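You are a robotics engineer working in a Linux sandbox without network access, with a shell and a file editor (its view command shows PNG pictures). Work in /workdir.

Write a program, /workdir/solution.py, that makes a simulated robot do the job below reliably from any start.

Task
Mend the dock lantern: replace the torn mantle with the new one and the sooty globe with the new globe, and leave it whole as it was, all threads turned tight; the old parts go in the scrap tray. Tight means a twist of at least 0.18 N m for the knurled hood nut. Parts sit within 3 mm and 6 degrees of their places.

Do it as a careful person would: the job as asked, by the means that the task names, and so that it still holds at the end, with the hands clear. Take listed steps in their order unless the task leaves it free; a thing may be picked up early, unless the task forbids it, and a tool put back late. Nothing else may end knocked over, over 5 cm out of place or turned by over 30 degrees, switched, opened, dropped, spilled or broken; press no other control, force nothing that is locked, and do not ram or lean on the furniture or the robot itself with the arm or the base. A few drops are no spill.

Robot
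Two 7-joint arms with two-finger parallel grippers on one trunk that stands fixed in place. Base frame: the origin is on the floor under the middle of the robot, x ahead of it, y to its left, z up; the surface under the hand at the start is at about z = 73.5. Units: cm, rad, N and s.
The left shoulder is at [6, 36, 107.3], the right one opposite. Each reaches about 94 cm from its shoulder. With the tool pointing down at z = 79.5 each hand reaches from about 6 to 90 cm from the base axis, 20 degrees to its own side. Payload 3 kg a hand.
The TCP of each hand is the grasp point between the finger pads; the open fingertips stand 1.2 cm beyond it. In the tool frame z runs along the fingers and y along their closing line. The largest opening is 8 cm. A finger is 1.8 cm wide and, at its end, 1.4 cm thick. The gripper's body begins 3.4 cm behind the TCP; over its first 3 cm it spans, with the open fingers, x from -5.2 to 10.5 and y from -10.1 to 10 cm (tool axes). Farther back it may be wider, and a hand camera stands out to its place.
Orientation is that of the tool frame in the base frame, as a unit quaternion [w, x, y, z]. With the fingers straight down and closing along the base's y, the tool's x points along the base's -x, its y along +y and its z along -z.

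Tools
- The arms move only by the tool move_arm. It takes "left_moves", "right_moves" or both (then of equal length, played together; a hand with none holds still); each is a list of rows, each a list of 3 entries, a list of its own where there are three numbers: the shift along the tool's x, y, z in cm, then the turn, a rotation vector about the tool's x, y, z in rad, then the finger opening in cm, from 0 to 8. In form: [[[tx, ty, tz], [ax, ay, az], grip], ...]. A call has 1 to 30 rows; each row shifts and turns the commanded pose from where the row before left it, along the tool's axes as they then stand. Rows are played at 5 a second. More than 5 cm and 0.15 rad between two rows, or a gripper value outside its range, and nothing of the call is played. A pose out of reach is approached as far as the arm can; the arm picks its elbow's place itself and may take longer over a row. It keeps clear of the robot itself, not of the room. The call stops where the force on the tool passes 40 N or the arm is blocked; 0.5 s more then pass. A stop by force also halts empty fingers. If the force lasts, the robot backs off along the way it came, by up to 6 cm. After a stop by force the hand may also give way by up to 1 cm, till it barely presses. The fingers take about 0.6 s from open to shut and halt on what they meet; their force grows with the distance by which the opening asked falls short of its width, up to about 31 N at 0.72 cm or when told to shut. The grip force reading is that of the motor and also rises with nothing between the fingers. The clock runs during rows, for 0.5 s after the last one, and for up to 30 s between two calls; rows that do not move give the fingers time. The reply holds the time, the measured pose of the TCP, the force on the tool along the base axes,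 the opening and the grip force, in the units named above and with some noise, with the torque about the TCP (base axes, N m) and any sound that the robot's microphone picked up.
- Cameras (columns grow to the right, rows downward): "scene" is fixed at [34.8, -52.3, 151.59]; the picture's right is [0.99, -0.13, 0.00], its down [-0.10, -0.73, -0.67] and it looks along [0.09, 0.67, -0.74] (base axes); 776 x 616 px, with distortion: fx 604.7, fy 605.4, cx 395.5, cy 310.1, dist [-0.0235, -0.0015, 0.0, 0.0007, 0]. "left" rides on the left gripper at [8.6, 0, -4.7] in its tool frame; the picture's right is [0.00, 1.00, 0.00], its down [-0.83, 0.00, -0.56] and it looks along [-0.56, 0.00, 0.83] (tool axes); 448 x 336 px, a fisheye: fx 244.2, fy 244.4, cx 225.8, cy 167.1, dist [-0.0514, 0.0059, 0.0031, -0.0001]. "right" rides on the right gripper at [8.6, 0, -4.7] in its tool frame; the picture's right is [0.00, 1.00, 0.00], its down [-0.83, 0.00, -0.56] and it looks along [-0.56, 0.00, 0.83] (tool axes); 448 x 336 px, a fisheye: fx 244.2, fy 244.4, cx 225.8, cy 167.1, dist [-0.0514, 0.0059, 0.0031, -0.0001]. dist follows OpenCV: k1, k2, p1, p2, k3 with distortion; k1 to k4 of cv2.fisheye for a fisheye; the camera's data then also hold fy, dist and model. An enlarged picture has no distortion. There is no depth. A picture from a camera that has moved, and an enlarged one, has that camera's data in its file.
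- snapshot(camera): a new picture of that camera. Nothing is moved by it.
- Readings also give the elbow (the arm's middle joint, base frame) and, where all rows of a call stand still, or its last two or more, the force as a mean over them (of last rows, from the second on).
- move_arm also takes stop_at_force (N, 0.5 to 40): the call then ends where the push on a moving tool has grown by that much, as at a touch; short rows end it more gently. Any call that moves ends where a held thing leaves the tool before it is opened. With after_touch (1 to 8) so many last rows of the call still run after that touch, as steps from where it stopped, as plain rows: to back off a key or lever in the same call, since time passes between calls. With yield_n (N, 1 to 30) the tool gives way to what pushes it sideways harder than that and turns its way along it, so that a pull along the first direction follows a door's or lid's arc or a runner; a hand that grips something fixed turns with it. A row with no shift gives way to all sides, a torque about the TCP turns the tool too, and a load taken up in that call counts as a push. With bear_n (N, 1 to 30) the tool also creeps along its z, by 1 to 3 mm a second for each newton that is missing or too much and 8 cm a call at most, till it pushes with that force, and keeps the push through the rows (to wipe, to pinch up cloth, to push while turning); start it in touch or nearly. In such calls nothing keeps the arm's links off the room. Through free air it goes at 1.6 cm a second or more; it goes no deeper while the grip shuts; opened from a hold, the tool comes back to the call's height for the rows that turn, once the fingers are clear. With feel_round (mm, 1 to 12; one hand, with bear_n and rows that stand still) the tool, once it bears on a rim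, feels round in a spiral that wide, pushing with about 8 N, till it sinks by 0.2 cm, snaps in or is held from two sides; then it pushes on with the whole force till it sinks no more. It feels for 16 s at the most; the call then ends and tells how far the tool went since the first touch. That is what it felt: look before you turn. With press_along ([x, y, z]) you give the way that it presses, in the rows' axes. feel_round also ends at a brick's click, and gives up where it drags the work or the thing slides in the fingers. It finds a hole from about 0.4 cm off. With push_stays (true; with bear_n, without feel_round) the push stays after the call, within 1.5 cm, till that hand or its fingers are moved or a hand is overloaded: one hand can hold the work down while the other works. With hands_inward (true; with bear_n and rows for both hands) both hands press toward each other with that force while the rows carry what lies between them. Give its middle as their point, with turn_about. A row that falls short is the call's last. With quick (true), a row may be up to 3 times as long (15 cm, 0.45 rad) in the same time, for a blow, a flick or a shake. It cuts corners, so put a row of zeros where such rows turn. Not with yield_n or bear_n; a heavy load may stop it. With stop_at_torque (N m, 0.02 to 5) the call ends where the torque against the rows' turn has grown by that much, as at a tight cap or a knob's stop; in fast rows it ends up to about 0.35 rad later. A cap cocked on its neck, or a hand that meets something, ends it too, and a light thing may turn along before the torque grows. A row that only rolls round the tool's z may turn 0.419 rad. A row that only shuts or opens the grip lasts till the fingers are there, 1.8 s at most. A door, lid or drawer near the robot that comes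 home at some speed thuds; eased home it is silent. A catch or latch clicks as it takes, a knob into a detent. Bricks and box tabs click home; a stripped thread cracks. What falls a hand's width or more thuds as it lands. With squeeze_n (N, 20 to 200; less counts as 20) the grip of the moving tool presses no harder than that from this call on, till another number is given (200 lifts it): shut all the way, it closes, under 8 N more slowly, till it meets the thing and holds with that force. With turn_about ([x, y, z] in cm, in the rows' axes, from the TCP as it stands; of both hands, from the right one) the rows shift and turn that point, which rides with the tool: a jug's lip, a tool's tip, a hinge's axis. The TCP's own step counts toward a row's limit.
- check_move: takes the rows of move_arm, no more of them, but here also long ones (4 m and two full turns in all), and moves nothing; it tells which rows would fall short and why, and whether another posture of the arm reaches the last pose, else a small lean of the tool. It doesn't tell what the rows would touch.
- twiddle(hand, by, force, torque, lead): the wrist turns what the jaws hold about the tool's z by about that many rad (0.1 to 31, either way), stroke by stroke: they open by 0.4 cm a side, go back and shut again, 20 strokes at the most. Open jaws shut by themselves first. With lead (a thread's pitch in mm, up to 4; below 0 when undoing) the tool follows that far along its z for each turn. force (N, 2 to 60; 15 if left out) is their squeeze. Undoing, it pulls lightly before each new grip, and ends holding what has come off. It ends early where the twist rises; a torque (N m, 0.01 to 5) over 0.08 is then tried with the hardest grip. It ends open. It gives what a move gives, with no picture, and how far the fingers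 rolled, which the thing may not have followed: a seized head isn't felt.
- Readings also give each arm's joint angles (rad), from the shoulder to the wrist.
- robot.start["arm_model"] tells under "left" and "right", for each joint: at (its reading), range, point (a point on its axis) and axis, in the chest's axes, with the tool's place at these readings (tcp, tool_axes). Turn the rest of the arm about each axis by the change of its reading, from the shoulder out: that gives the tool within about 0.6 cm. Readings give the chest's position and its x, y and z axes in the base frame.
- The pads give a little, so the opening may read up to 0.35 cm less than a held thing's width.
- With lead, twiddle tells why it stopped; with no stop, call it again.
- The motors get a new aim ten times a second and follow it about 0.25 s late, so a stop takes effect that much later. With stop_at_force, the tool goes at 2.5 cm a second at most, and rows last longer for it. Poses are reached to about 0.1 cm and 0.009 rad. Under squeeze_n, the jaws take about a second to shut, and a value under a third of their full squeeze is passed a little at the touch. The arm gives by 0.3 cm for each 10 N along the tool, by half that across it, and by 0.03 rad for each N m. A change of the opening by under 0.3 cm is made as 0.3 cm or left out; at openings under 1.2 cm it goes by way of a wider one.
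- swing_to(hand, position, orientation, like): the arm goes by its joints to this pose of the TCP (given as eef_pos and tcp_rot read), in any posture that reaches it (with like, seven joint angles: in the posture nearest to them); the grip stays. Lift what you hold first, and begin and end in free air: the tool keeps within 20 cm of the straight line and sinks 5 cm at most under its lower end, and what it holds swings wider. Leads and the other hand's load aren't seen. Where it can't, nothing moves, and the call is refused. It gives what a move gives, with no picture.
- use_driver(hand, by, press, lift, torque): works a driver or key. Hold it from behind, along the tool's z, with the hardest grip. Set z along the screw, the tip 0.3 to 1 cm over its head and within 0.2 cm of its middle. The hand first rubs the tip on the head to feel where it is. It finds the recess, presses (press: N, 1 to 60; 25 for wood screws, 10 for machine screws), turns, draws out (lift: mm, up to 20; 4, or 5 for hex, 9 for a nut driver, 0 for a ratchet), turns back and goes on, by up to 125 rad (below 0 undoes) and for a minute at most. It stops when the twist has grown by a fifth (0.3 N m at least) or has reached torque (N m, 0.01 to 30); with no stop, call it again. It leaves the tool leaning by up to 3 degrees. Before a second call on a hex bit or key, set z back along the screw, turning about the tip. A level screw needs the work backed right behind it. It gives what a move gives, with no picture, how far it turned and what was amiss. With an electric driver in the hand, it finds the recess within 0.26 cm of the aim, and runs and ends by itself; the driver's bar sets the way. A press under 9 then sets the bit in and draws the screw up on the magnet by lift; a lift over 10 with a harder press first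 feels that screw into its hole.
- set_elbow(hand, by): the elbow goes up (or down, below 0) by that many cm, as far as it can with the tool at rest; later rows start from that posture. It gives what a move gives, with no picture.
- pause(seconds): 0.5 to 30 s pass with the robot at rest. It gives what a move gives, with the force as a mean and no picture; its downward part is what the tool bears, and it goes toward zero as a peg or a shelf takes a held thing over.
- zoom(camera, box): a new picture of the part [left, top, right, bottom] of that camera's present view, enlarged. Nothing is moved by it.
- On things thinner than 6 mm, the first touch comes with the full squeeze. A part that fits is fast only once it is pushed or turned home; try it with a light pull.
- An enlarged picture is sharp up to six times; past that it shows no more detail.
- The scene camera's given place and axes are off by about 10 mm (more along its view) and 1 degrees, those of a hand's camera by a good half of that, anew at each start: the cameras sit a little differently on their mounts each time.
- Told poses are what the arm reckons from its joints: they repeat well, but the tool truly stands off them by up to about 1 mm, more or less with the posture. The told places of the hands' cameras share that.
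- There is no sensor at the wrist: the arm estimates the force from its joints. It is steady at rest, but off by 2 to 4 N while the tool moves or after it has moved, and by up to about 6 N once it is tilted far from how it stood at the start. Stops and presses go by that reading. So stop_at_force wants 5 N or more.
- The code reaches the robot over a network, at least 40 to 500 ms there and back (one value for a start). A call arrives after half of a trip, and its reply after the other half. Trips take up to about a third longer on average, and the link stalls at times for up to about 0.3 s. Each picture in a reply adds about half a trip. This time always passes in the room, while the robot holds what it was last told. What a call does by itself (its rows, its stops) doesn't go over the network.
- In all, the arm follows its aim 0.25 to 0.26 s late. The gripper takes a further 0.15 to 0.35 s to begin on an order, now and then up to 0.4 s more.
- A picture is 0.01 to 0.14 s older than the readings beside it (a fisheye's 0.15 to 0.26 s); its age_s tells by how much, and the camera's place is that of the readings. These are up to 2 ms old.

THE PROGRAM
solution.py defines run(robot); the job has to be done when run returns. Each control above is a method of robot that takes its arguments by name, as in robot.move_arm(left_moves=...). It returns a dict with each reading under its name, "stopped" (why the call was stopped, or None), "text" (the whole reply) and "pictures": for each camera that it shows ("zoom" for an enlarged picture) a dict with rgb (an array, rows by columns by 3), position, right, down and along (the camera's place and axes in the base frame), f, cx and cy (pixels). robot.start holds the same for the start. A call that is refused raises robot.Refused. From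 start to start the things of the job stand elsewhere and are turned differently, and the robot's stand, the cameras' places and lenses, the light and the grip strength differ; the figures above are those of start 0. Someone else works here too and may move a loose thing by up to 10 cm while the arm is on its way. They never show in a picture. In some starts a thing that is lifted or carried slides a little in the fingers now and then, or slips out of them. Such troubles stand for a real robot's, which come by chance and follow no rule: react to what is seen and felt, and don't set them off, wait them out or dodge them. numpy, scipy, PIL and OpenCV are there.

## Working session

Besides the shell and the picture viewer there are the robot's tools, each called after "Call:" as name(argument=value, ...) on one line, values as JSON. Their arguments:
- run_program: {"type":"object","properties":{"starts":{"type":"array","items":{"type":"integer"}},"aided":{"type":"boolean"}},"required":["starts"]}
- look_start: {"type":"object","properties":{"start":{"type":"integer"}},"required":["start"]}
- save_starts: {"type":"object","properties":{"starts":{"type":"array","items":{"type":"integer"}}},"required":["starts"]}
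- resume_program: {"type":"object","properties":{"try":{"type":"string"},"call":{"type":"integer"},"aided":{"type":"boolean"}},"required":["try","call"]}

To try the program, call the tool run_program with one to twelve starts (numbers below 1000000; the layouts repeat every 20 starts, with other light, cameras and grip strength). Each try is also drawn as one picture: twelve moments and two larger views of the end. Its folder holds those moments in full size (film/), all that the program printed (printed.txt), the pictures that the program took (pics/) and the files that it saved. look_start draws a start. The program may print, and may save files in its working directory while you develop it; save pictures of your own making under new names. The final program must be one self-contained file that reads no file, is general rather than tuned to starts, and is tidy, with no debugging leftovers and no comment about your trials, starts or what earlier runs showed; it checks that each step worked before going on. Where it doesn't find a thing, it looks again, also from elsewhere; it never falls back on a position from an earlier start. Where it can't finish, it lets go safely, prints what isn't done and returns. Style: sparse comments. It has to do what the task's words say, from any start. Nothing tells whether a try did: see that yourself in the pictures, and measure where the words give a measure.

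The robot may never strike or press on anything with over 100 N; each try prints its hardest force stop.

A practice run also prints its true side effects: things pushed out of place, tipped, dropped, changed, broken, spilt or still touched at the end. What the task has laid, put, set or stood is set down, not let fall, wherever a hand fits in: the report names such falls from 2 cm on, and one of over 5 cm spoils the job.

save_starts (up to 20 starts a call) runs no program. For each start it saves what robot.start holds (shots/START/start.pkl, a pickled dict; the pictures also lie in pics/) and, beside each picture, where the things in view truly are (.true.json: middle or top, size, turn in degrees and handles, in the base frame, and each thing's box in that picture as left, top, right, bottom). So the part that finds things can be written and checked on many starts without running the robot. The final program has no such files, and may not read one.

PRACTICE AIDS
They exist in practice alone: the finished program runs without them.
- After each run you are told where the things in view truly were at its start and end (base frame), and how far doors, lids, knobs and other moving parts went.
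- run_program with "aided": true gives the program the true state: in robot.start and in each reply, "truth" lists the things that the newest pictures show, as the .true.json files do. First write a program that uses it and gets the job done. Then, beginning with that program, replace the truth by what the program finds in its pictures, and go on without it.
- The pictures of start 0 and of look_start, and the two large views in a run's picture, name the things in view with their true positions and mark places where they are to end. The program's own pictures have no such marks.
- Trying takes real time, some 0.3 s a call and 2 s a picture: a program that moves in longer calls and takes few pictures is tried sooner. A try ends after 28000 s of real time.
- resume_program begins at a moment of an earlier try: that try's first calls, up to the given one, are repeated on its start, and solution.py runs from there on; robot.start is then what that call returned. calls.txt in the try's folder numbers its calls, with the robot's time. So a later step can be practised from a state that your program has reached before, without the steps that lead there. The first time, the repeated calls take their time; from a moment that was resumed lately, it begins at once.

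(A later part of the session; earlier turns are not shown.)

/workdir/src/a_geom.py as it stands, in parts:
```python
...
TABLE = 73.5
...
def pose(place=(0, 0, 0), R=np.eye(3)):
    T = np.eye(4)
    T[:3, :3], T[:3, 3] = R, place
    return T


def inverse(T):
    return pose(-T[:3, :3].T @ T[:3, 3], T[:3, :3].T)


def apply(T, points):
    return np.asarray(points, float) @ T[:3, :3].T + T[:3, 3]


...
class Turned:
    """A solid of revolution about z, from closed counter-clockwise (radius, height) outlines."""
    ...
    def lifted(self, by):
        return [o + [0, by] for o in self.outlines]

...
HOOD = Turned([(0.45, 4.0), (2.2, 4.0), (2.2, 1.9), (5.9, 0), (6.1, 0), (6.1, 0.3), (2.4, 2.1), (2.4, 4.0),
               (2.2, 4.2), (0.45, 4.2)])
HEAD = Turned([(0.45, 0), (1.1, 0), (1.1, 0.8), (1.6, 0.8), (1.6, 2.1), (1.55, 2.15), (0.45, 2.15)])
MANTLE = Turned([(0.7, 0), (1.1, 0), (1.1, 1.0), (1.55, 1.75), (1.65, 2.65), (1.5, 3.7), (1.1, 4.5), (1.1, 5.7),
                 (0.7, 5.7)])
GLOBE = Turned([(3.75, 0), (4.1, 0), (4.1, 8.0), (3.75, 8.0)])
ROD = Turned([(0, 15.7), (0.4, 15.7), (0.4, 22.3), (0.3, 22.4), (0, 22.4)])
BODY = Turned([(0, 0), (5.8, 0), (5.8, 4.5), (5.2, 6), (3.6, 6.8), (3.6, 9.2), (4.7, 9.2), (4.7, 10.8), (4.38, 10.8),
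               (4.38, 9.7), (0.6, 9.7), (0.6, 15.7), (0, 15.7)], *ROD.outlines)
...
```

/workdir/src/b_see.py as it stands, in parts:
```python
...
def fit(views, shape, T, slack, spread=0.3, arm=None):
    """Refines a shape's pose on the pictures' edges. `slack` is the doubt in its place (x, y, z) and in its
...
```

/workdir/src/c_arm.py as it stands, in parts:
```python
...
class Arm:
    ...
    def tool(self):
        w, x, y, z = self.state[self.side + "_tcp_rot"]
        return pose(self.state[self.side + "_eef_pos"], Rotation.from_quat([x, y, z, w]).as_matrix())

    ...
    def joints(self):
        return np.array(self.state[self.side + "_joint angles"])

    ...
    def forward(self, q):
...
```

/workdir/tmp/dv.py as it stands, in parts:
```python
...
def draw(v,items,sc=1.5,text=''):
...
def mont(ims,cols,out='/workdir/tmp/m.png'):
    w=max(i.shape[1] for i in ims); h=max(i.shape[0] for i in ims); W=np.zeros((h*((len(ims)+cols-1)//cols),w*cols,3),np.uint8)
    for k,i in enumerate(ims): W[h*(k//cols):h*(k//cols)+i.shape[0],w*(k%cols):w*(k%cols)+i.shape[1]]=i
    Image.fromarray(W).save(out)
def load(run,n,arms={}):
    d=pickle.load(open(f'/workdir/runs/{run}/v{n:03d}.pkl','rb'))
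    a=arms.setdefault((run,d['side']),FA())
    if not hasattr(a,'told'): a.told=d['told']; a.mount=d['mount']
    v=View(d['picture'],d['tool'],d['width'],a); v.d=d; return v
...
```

View /workdir/tmp/m.png

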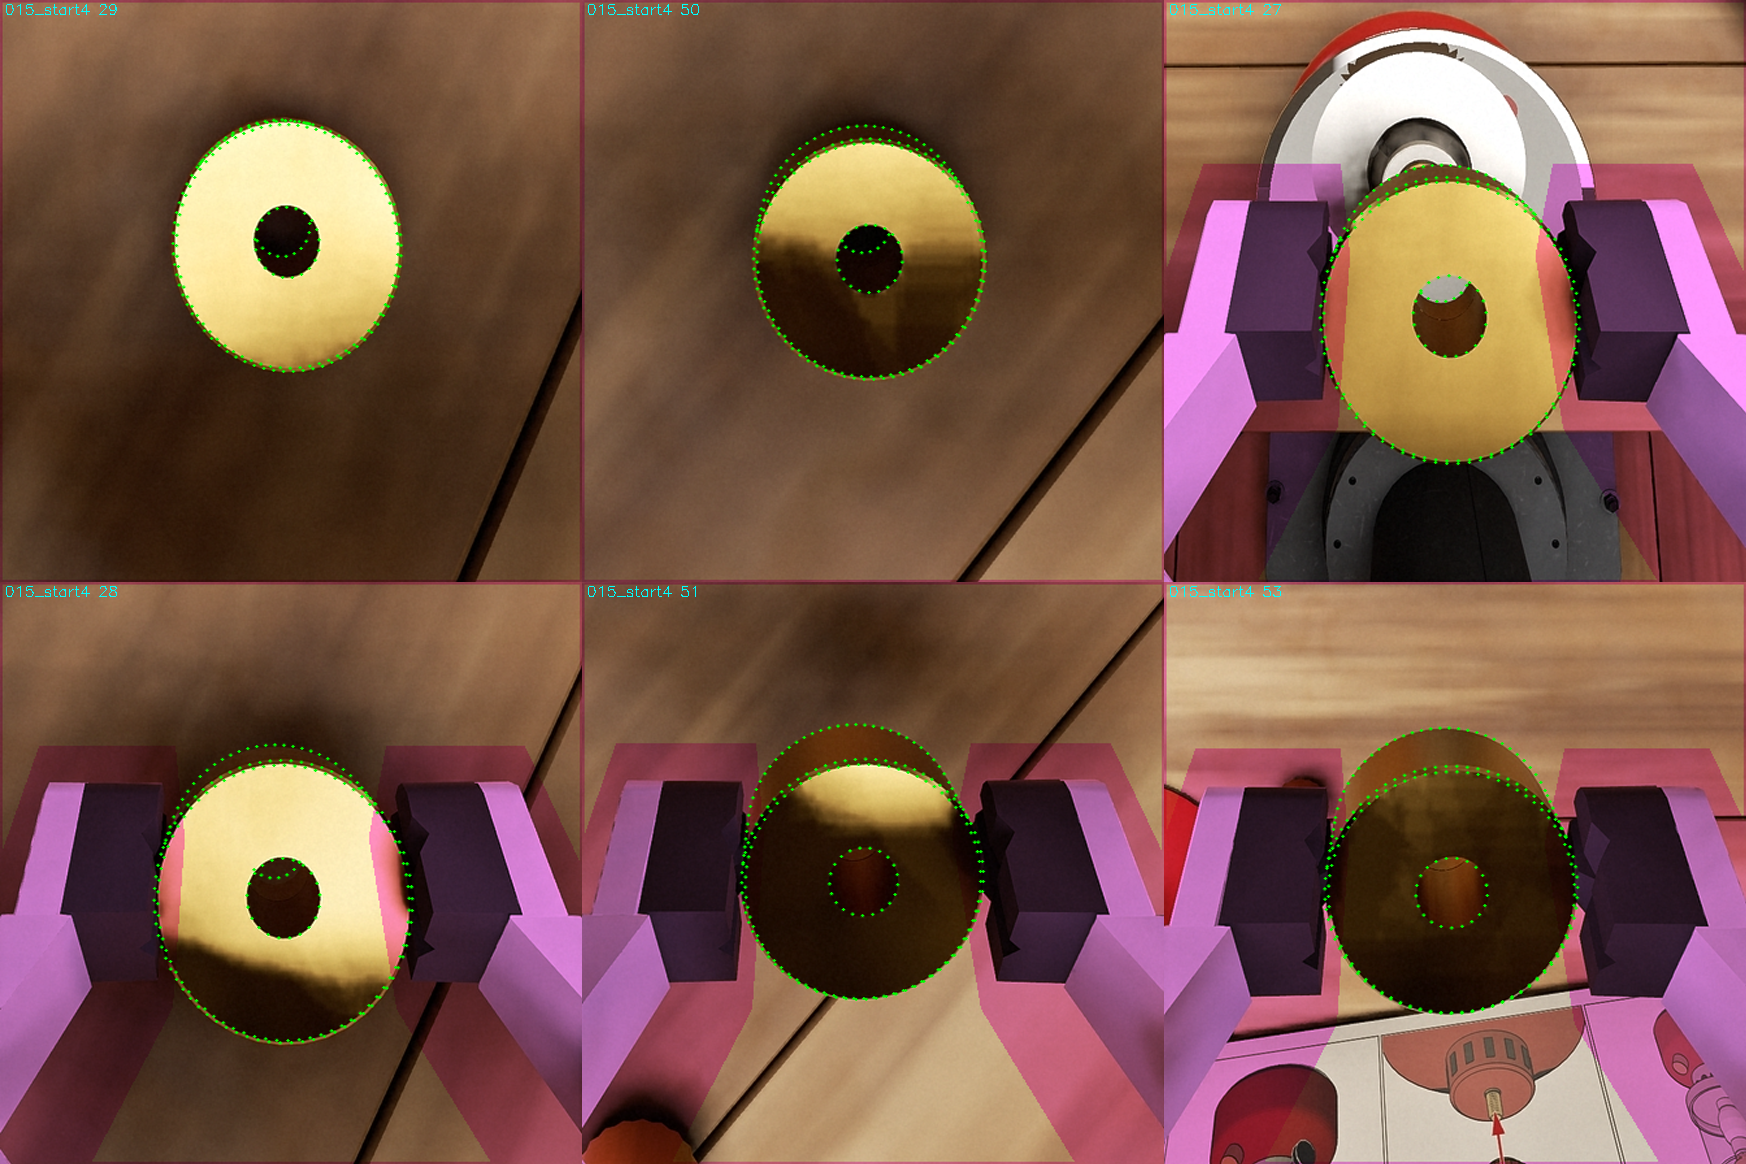

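```bash
cd /workdir && cat > tmp/h3.py <<'EOF'
exec(open('/workdir/tmp/dv.py').read())
import json
st=pickle.load(open('/workdir/shots/0/start.pkl','rb'))
print(st['arm_model']['right'])
class R: start=st
ims=[]
for s in (0,4,7,12):
    st=pickle.load(open(f'/workdir/shots/{s}/start.pkl','rb')); R.start=st
    p=st['pictures']['scene']; im=cv2.resize(p['rgb'],None,fx=1.2,fy=1.2)
    C=inverse(pose(p['position'],np.c_[p['right'],p['down'],p['along']]))
    def px(P):
        l=apply(C,P); return (l[:2]/l[2]*p['f']+[p['cx'],p['cy']])*1.2, p['f']/l[2]*1.2
    for side in ('left','right'):
        a=Arm(R,side,dict(st)); _,_,pv,ax=a.forward(a.joints[None]); pv,ax=pv[0],ax[0]
        if s==0: print(side,apply(inverse(a.tool),pv),ax@a.tool[:3,:3])
        z=a.tool[:3,2]; tcp=a.tool[:3,3]
        for P,r,c in [(tcp-19*z,5,(0,255,0)),(tcp-25.5*z,5,(0,255,0)),(pv[4],6,(255,0,0)),(pv[4]-7*ax[5],6,(0,0,255)),(pv[3],7,(255,0,255))]:
            u,k=px(P); cv2.circle(im,tuple(int(x) for x in u),int(r*k),c,1)
    ims.append(im)
mont(ims,2)
EOF
python tmp/h3.py; ls runs/00[3-9]*/pics | head -70
```

```text
{'at': [0.50562, 0.11362, 0.06999, 1.64654, -0.00803, 1.38108, 0.57683], 'range': [[-2.86234, 2.86234], [-1.72788, 1.72788], [-2.86234, 2.86234], [0.10472, 3.03687], [-2.86234, 2.86234], [-0.57596, 3.12414], [-3.64774, 2.07694]], 'point': [[6.0, -36.0, 0.0], [6.0, -36.0, 0.0], [9.14, -34.26, 31.4], [16.01, -29.8, 30.46], [48.96, -8.44, 31.34], [48.96, -8.44, 31.34], [56.34, -3.64, 20.65]], 'axis': [[0.0, 0.0, 1.0], [-0.4843, 0.8749, 0.0], [0.0993, 0.0549, 0.9935], [-0.544, 0.8391, 0.0079], [0.8233, 0.5355, -0.188], [-0.5452, 0.8383, 0.0], [0.0005, 0.0003, -1.0]], 'slides': [False, False, False, False, False, False, False], 'tcp': [56.35, -3.64, 10.65], 'tool_axes': [[-1.0, 0.0002, -0.0005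], [0.0002, 1.0, 0.0003], [0.0005, 0.0003, -1.0]]}
left [[ 43.43   3.56   1.96]
 [ 43.43   3.56   1.96]
 [ 54.43   3.43 -27.66]
 [ 46.72   2.8  -30.52]
 [  8.78   0.44 -20.66]
 [  8.78   0.44 -20.66]
 [  0.01  -0.04  -9.95]] [[ 0.    0.    1.  ]
 [ 0.01  1.    0.  ]
 [-0.35  0.    0.94]
 [-0.07  1.   -0.03]
 [ 0.89  0.05 -0.45]
 [-0.06  1.   -0.  ]
 [-0.   -0.   -1.  ]]
right [[ 50.35 -32.35  10.65]
 [ 50.35 -32.35  10.65]
 [ 47.23 -30.62 -20.75]
 [ 40.36 -26.16 -19.82]
 [  7.41  -4.8  -20.74]
 [  7.41  -4.8  -20.74]
 [  0.02  -0.   -10.06]] [[ 0.    0.   -1.  ]
 [ 0.48  0.87  0.  ]
 [-0.1   0.05 -0.99]
 [ 0.54  0.84 -0.01]
 [-0.82  0.54  0.19]
 [ 0.55  0.84  0.  ]
 [-0.    0.    1.  ]]
runs/003_start4/pics:
000_left.json
000_left.png
000_right.json
000_right.png
000_scene.json
000_scene.png
003_right.json
003_right.png
004_zoom.json
004_zoom.png
007_right.json
007_right.png
008_zoom.json
008_zoom.png
011_zoom.json
011_zoom.png
014_zoom.json
014_zoom.png

runs/004_start4/pics:
015_scene.json
015_scene.png
018_zoom.json
018_zoom.png
021_zoom.json
021_zoom.png

runs/005_start4/pics:
023_zoom.json
023_zoom.png
024_scene.json
024_scene.png
029_zoom.json
029_zoom.png
030_right.json
030_right.png
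031_zoom.json
031_zoom.png
043_right.json
043_right.png
046_zoom.json
046_zoom.png
051_zoom.json
051_zoom.png
052_right.json
052_right.png
054_left.json
054_left.png
055_zoom.json
055_zoom.png
063_right.json
063_right.png
064_zoom.json
064_zoom.png
065_zoom.json
065_zoom.png

runs/006_start8/pics:
000_left.json
000_left.png
000_right.json
000_right.png
000_scene.json
000_scene.png
003_zoom.json
003_zoom.png
004_zoom.json
004_zoom.png
008_zoom.json
```

View /workdir/tmp/m.png

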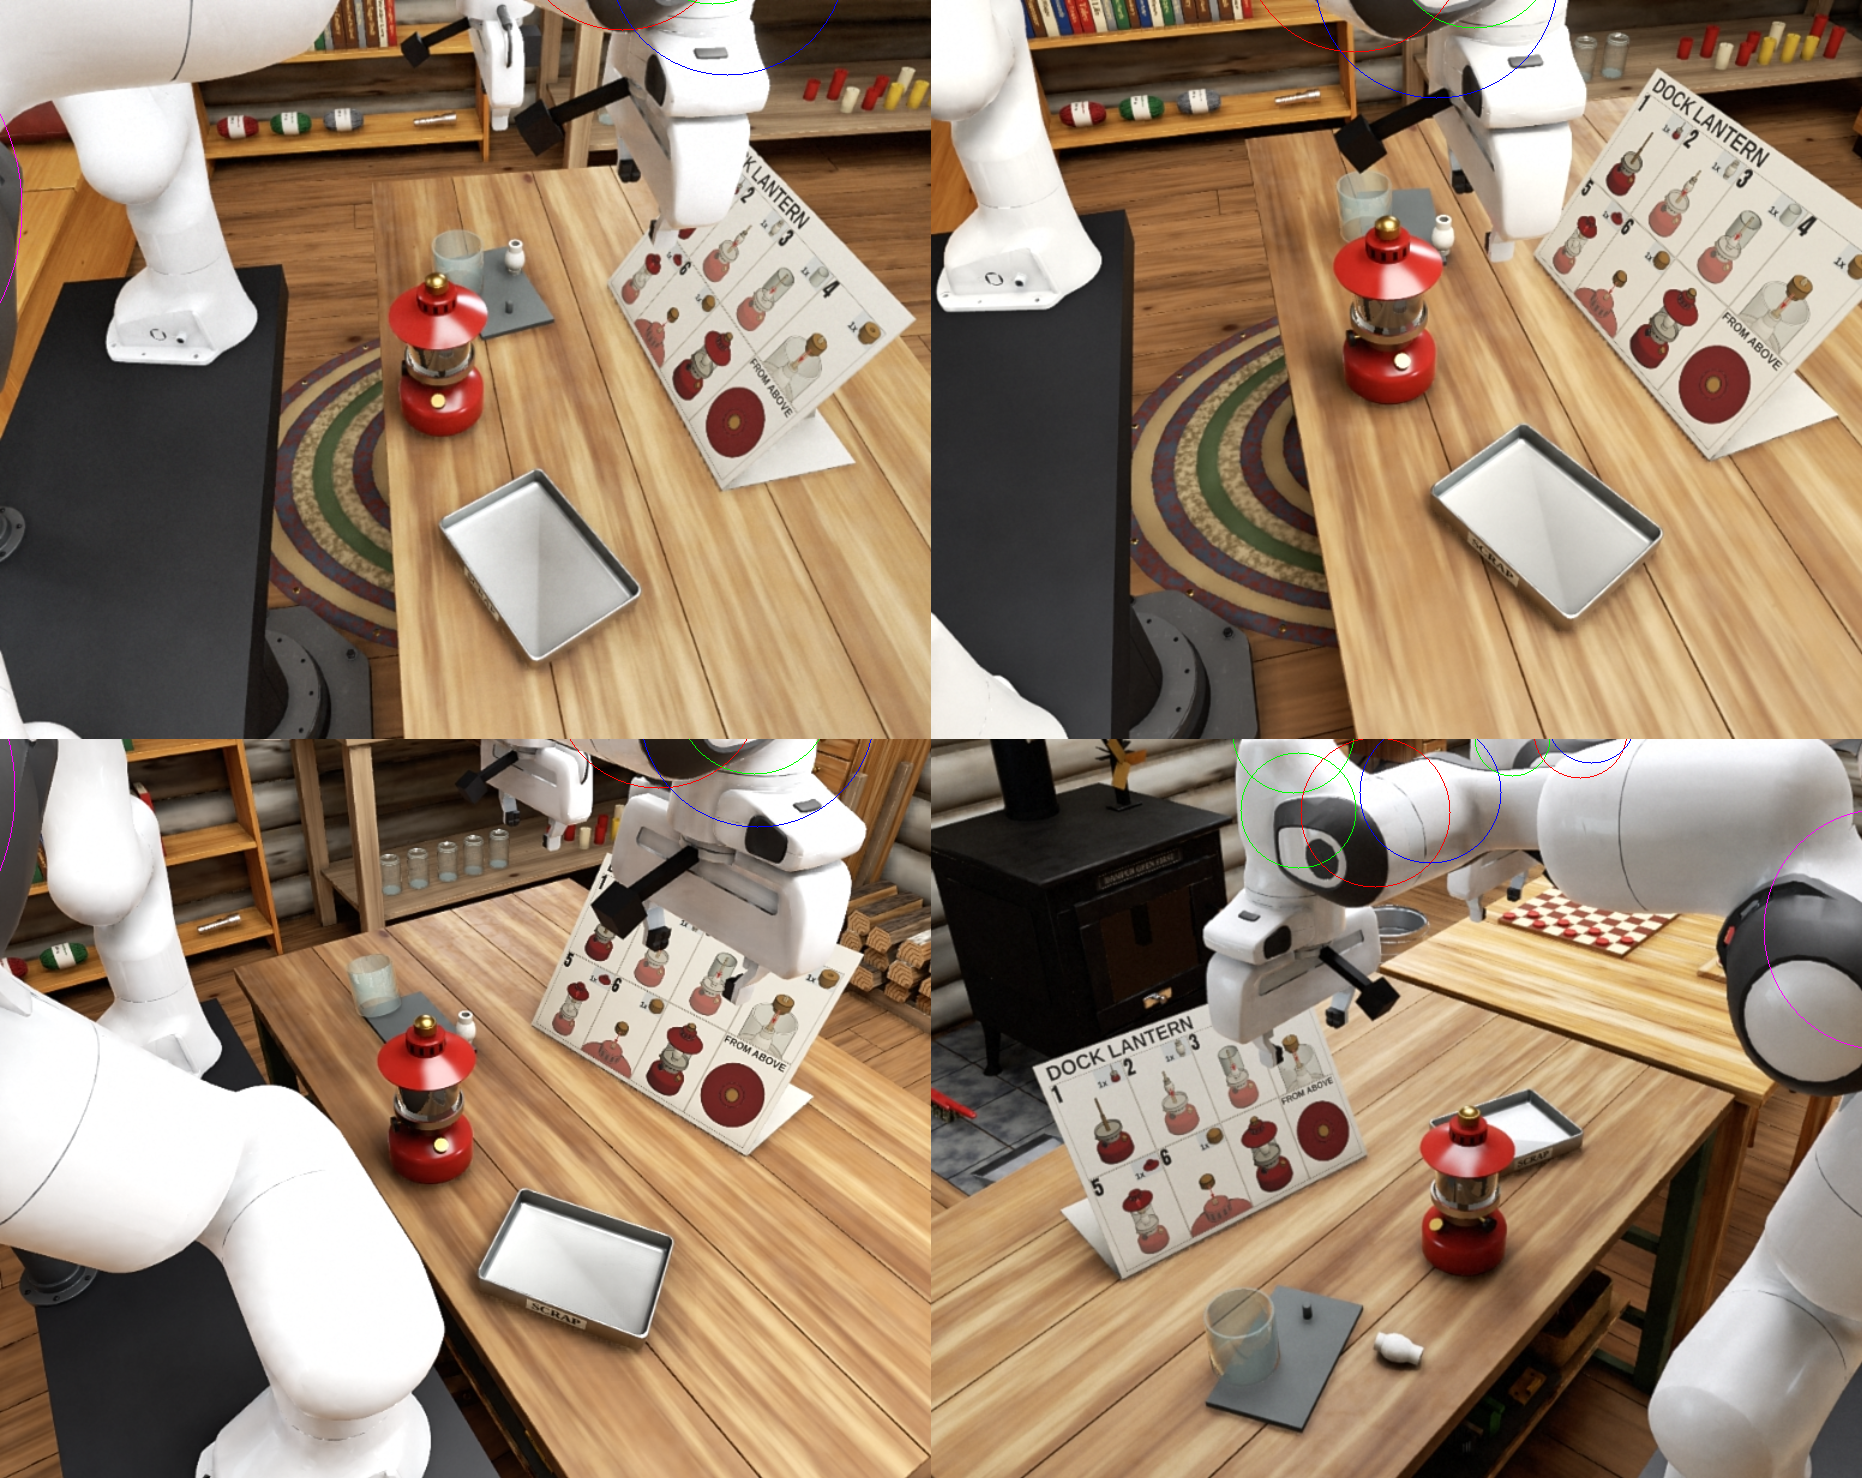

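```bash
cd /workdir && cat > tmp/h4.py <<'EOF'
exec(open('/workdir/tmp/dv.py').read())
seat={'m':(MANTLE,9.7),'g':(GLOBE,9.7),'h':(HEAD,15.7),'o':(HOOD,16.9)}
ims=[]
for run,n,st in [('015_start4',42,''),('015_start4',47,'m'),('015_start4',52,'mg'),('015_start4',57,'mgh'),('015_start4',62,'mgho'),('015_start7',41,''),('015_start7',47,'m'),('015_start7',52,'mg'),('015_start7',65,'mgh'),('015_start7',74,'mgho')]:
    v=load(run,n); v.arm.mount=v.d['mount']
    t=v.d['truth']['dock lantern']; T0=pose([*t['centre'][:2],TABLE+0.01])
    outs=[o for k in st for o in seat[k][0].lifted(seat[k][1])]
    whole=Turned(*BODY.outlines,*outs)
    T,q=fit([v],whole,T0,[1,1,.01,0,0,0],.2)
    rod=Turned(*ROD.outlines,among=BODY.outlines[:1]+[o for k in st if k!='g' for o in seat[k][0].lifted(seat[k][1])])
    T2,q2=fit([v],rod,T,[.2,.2,.01,0,0,0],.1)
    T3,q3=fit([v],whole,T,[1,1,.5,0,0,0],.1)
    print(run,n,'body',T[:3,3]-T0[:3,3],'q%.2f'%q,'rod-body',T2[:3,3]-T[:3,3],'q%.2f'%q2,'freez',T3[:3,3]-T[:3,3],'q%.2f'%q3)
    if len(ims)<6: ims.append(draw(v,[(rod,T2)],sc=1.3,text=f'{run} {n}'))
mont(ims,3)
EOF
python tmp/h4.py; grep -E "touch|feel" runs/015_start7/printed.txt | cut -c1-100 | head -12
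```

```text
015_start4 42 body [0.03 0.03 0.  ] q0.71 rod-body [-0.09 -0.09 -0.  ] q0.88 freez [-0.01 -0.01  0.36] q0.66
015_start4 47 body [-0.02 -0.06 -0.  ] q0.67 rod-body [-0.05  0.02 -0.  ] q0.85 freez [ 0.03  0.03 -0.75] q0.71
015_start4 52 body [-0.09 -0.04 -0.01] q0.76 rod-body [-0.    0.02 -0.  ] q0.82 freez [-0.    0.   -0.09] q0.76
015_start4 57 body [-0.08 -0.01 -0.01] q0.73 rod-body [-0.01 -0.   -0.  ] q0.67 freez [ 0.01 -0.   -0.08] q0.73
015_start4 62 body [-0.16  0.01  0.02] q0.79 rod-body [ 0.05 -0.03 -0.  ] q0.73 freez [-0.   -0.    0.02] q0.79
015_start7 41 body [0. 0. 0.] q0.00 rod-body [0. 0. 0.] q0.00 freez [0. 0. 0.] q0.00
015_start7 47 body [-0.06 -0.06 -0.  ] q0.61 rod-body [ 0.04 -0.04 -0.  ] q0.69 freez [-0.01  0.01 -0.14] q0.62
015_start7 52 body [-0.01 -0.15 -0.  ] q0.64 rod-body [ 0.05  0.04 -0.  ] q0.78 freez [-0.02 -0.01 -0.09] q0.65
015_start7 65 body [-0.   -0.21 -0.01] q0.61 rod-body [ 0.   -0.01 -0.  ] q0.58 freez [-0.01 -0.02 -0.18] q0.63
015_start7 74 body [ 0.03 -0.18  0.02] q0.78 rod-body [ 0.03  0.04 -0.  ] q0.76 freez [-0.   -0.    0.03] q0.77
 203.7 #79 v20     touch [ 50.3  -10.64  75.1 ] [-1.0, 2.5, 1.5] stopped in row 7 (right hand): the 
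 240.1 #100 v24     touch [ 54.7  -22.76  77.06] [-1.8, 1.8, 1.0] stopped in row 7 (right hand): the
 279.0 #121 v28     touch [46.07 -0.31 75.81] [-1.6, -2.1, 2.5] stopped in row 9 (right hand): the f
 325.0 #148 v33     touch [ 42.2  -36.19  81.44] [-1.7, 0.7, 2.6] stopped in row 7 (right hand): the
 374.4 #175 v38     touch [ 34.42 -26.44  79.76] [-4.0, 1.3, 1.0] stopped in row 7 (right hand): the
 437.7 #209 v43     touch [31.06 -4.57 89.12] [1.0, 0.7, 2.8] stopped in row 24 (left hand): the for
 494.8 #241 v48     touch [30.71 -8.3  90.62] [-0.7, 0.5, 2.4] stopped in row 8 (left hand): the for
 538.5 #267 v53     touch [31.05 -4.49 98.06] [-1.4, -0.5, 3.7] stopped in row 6 (right hand): the f
 539.7 #268 v53     touch [31.05 -4.48 98.06] [-1.4, -0.2, 3.6] stopped in row 2 (right hand): the f
 557.1 #269 v53     move_arm feel [30.88 -4.56 98.06]  None
 558.3 #270 v53     touch [30.83 -4.54 98.04] [-3.1, -2.2, 2.5] stopped in row 2 (right hand): the f
 569.5 #271 v53     move_arm feel [29.86 -4.45 93.22]  None
```

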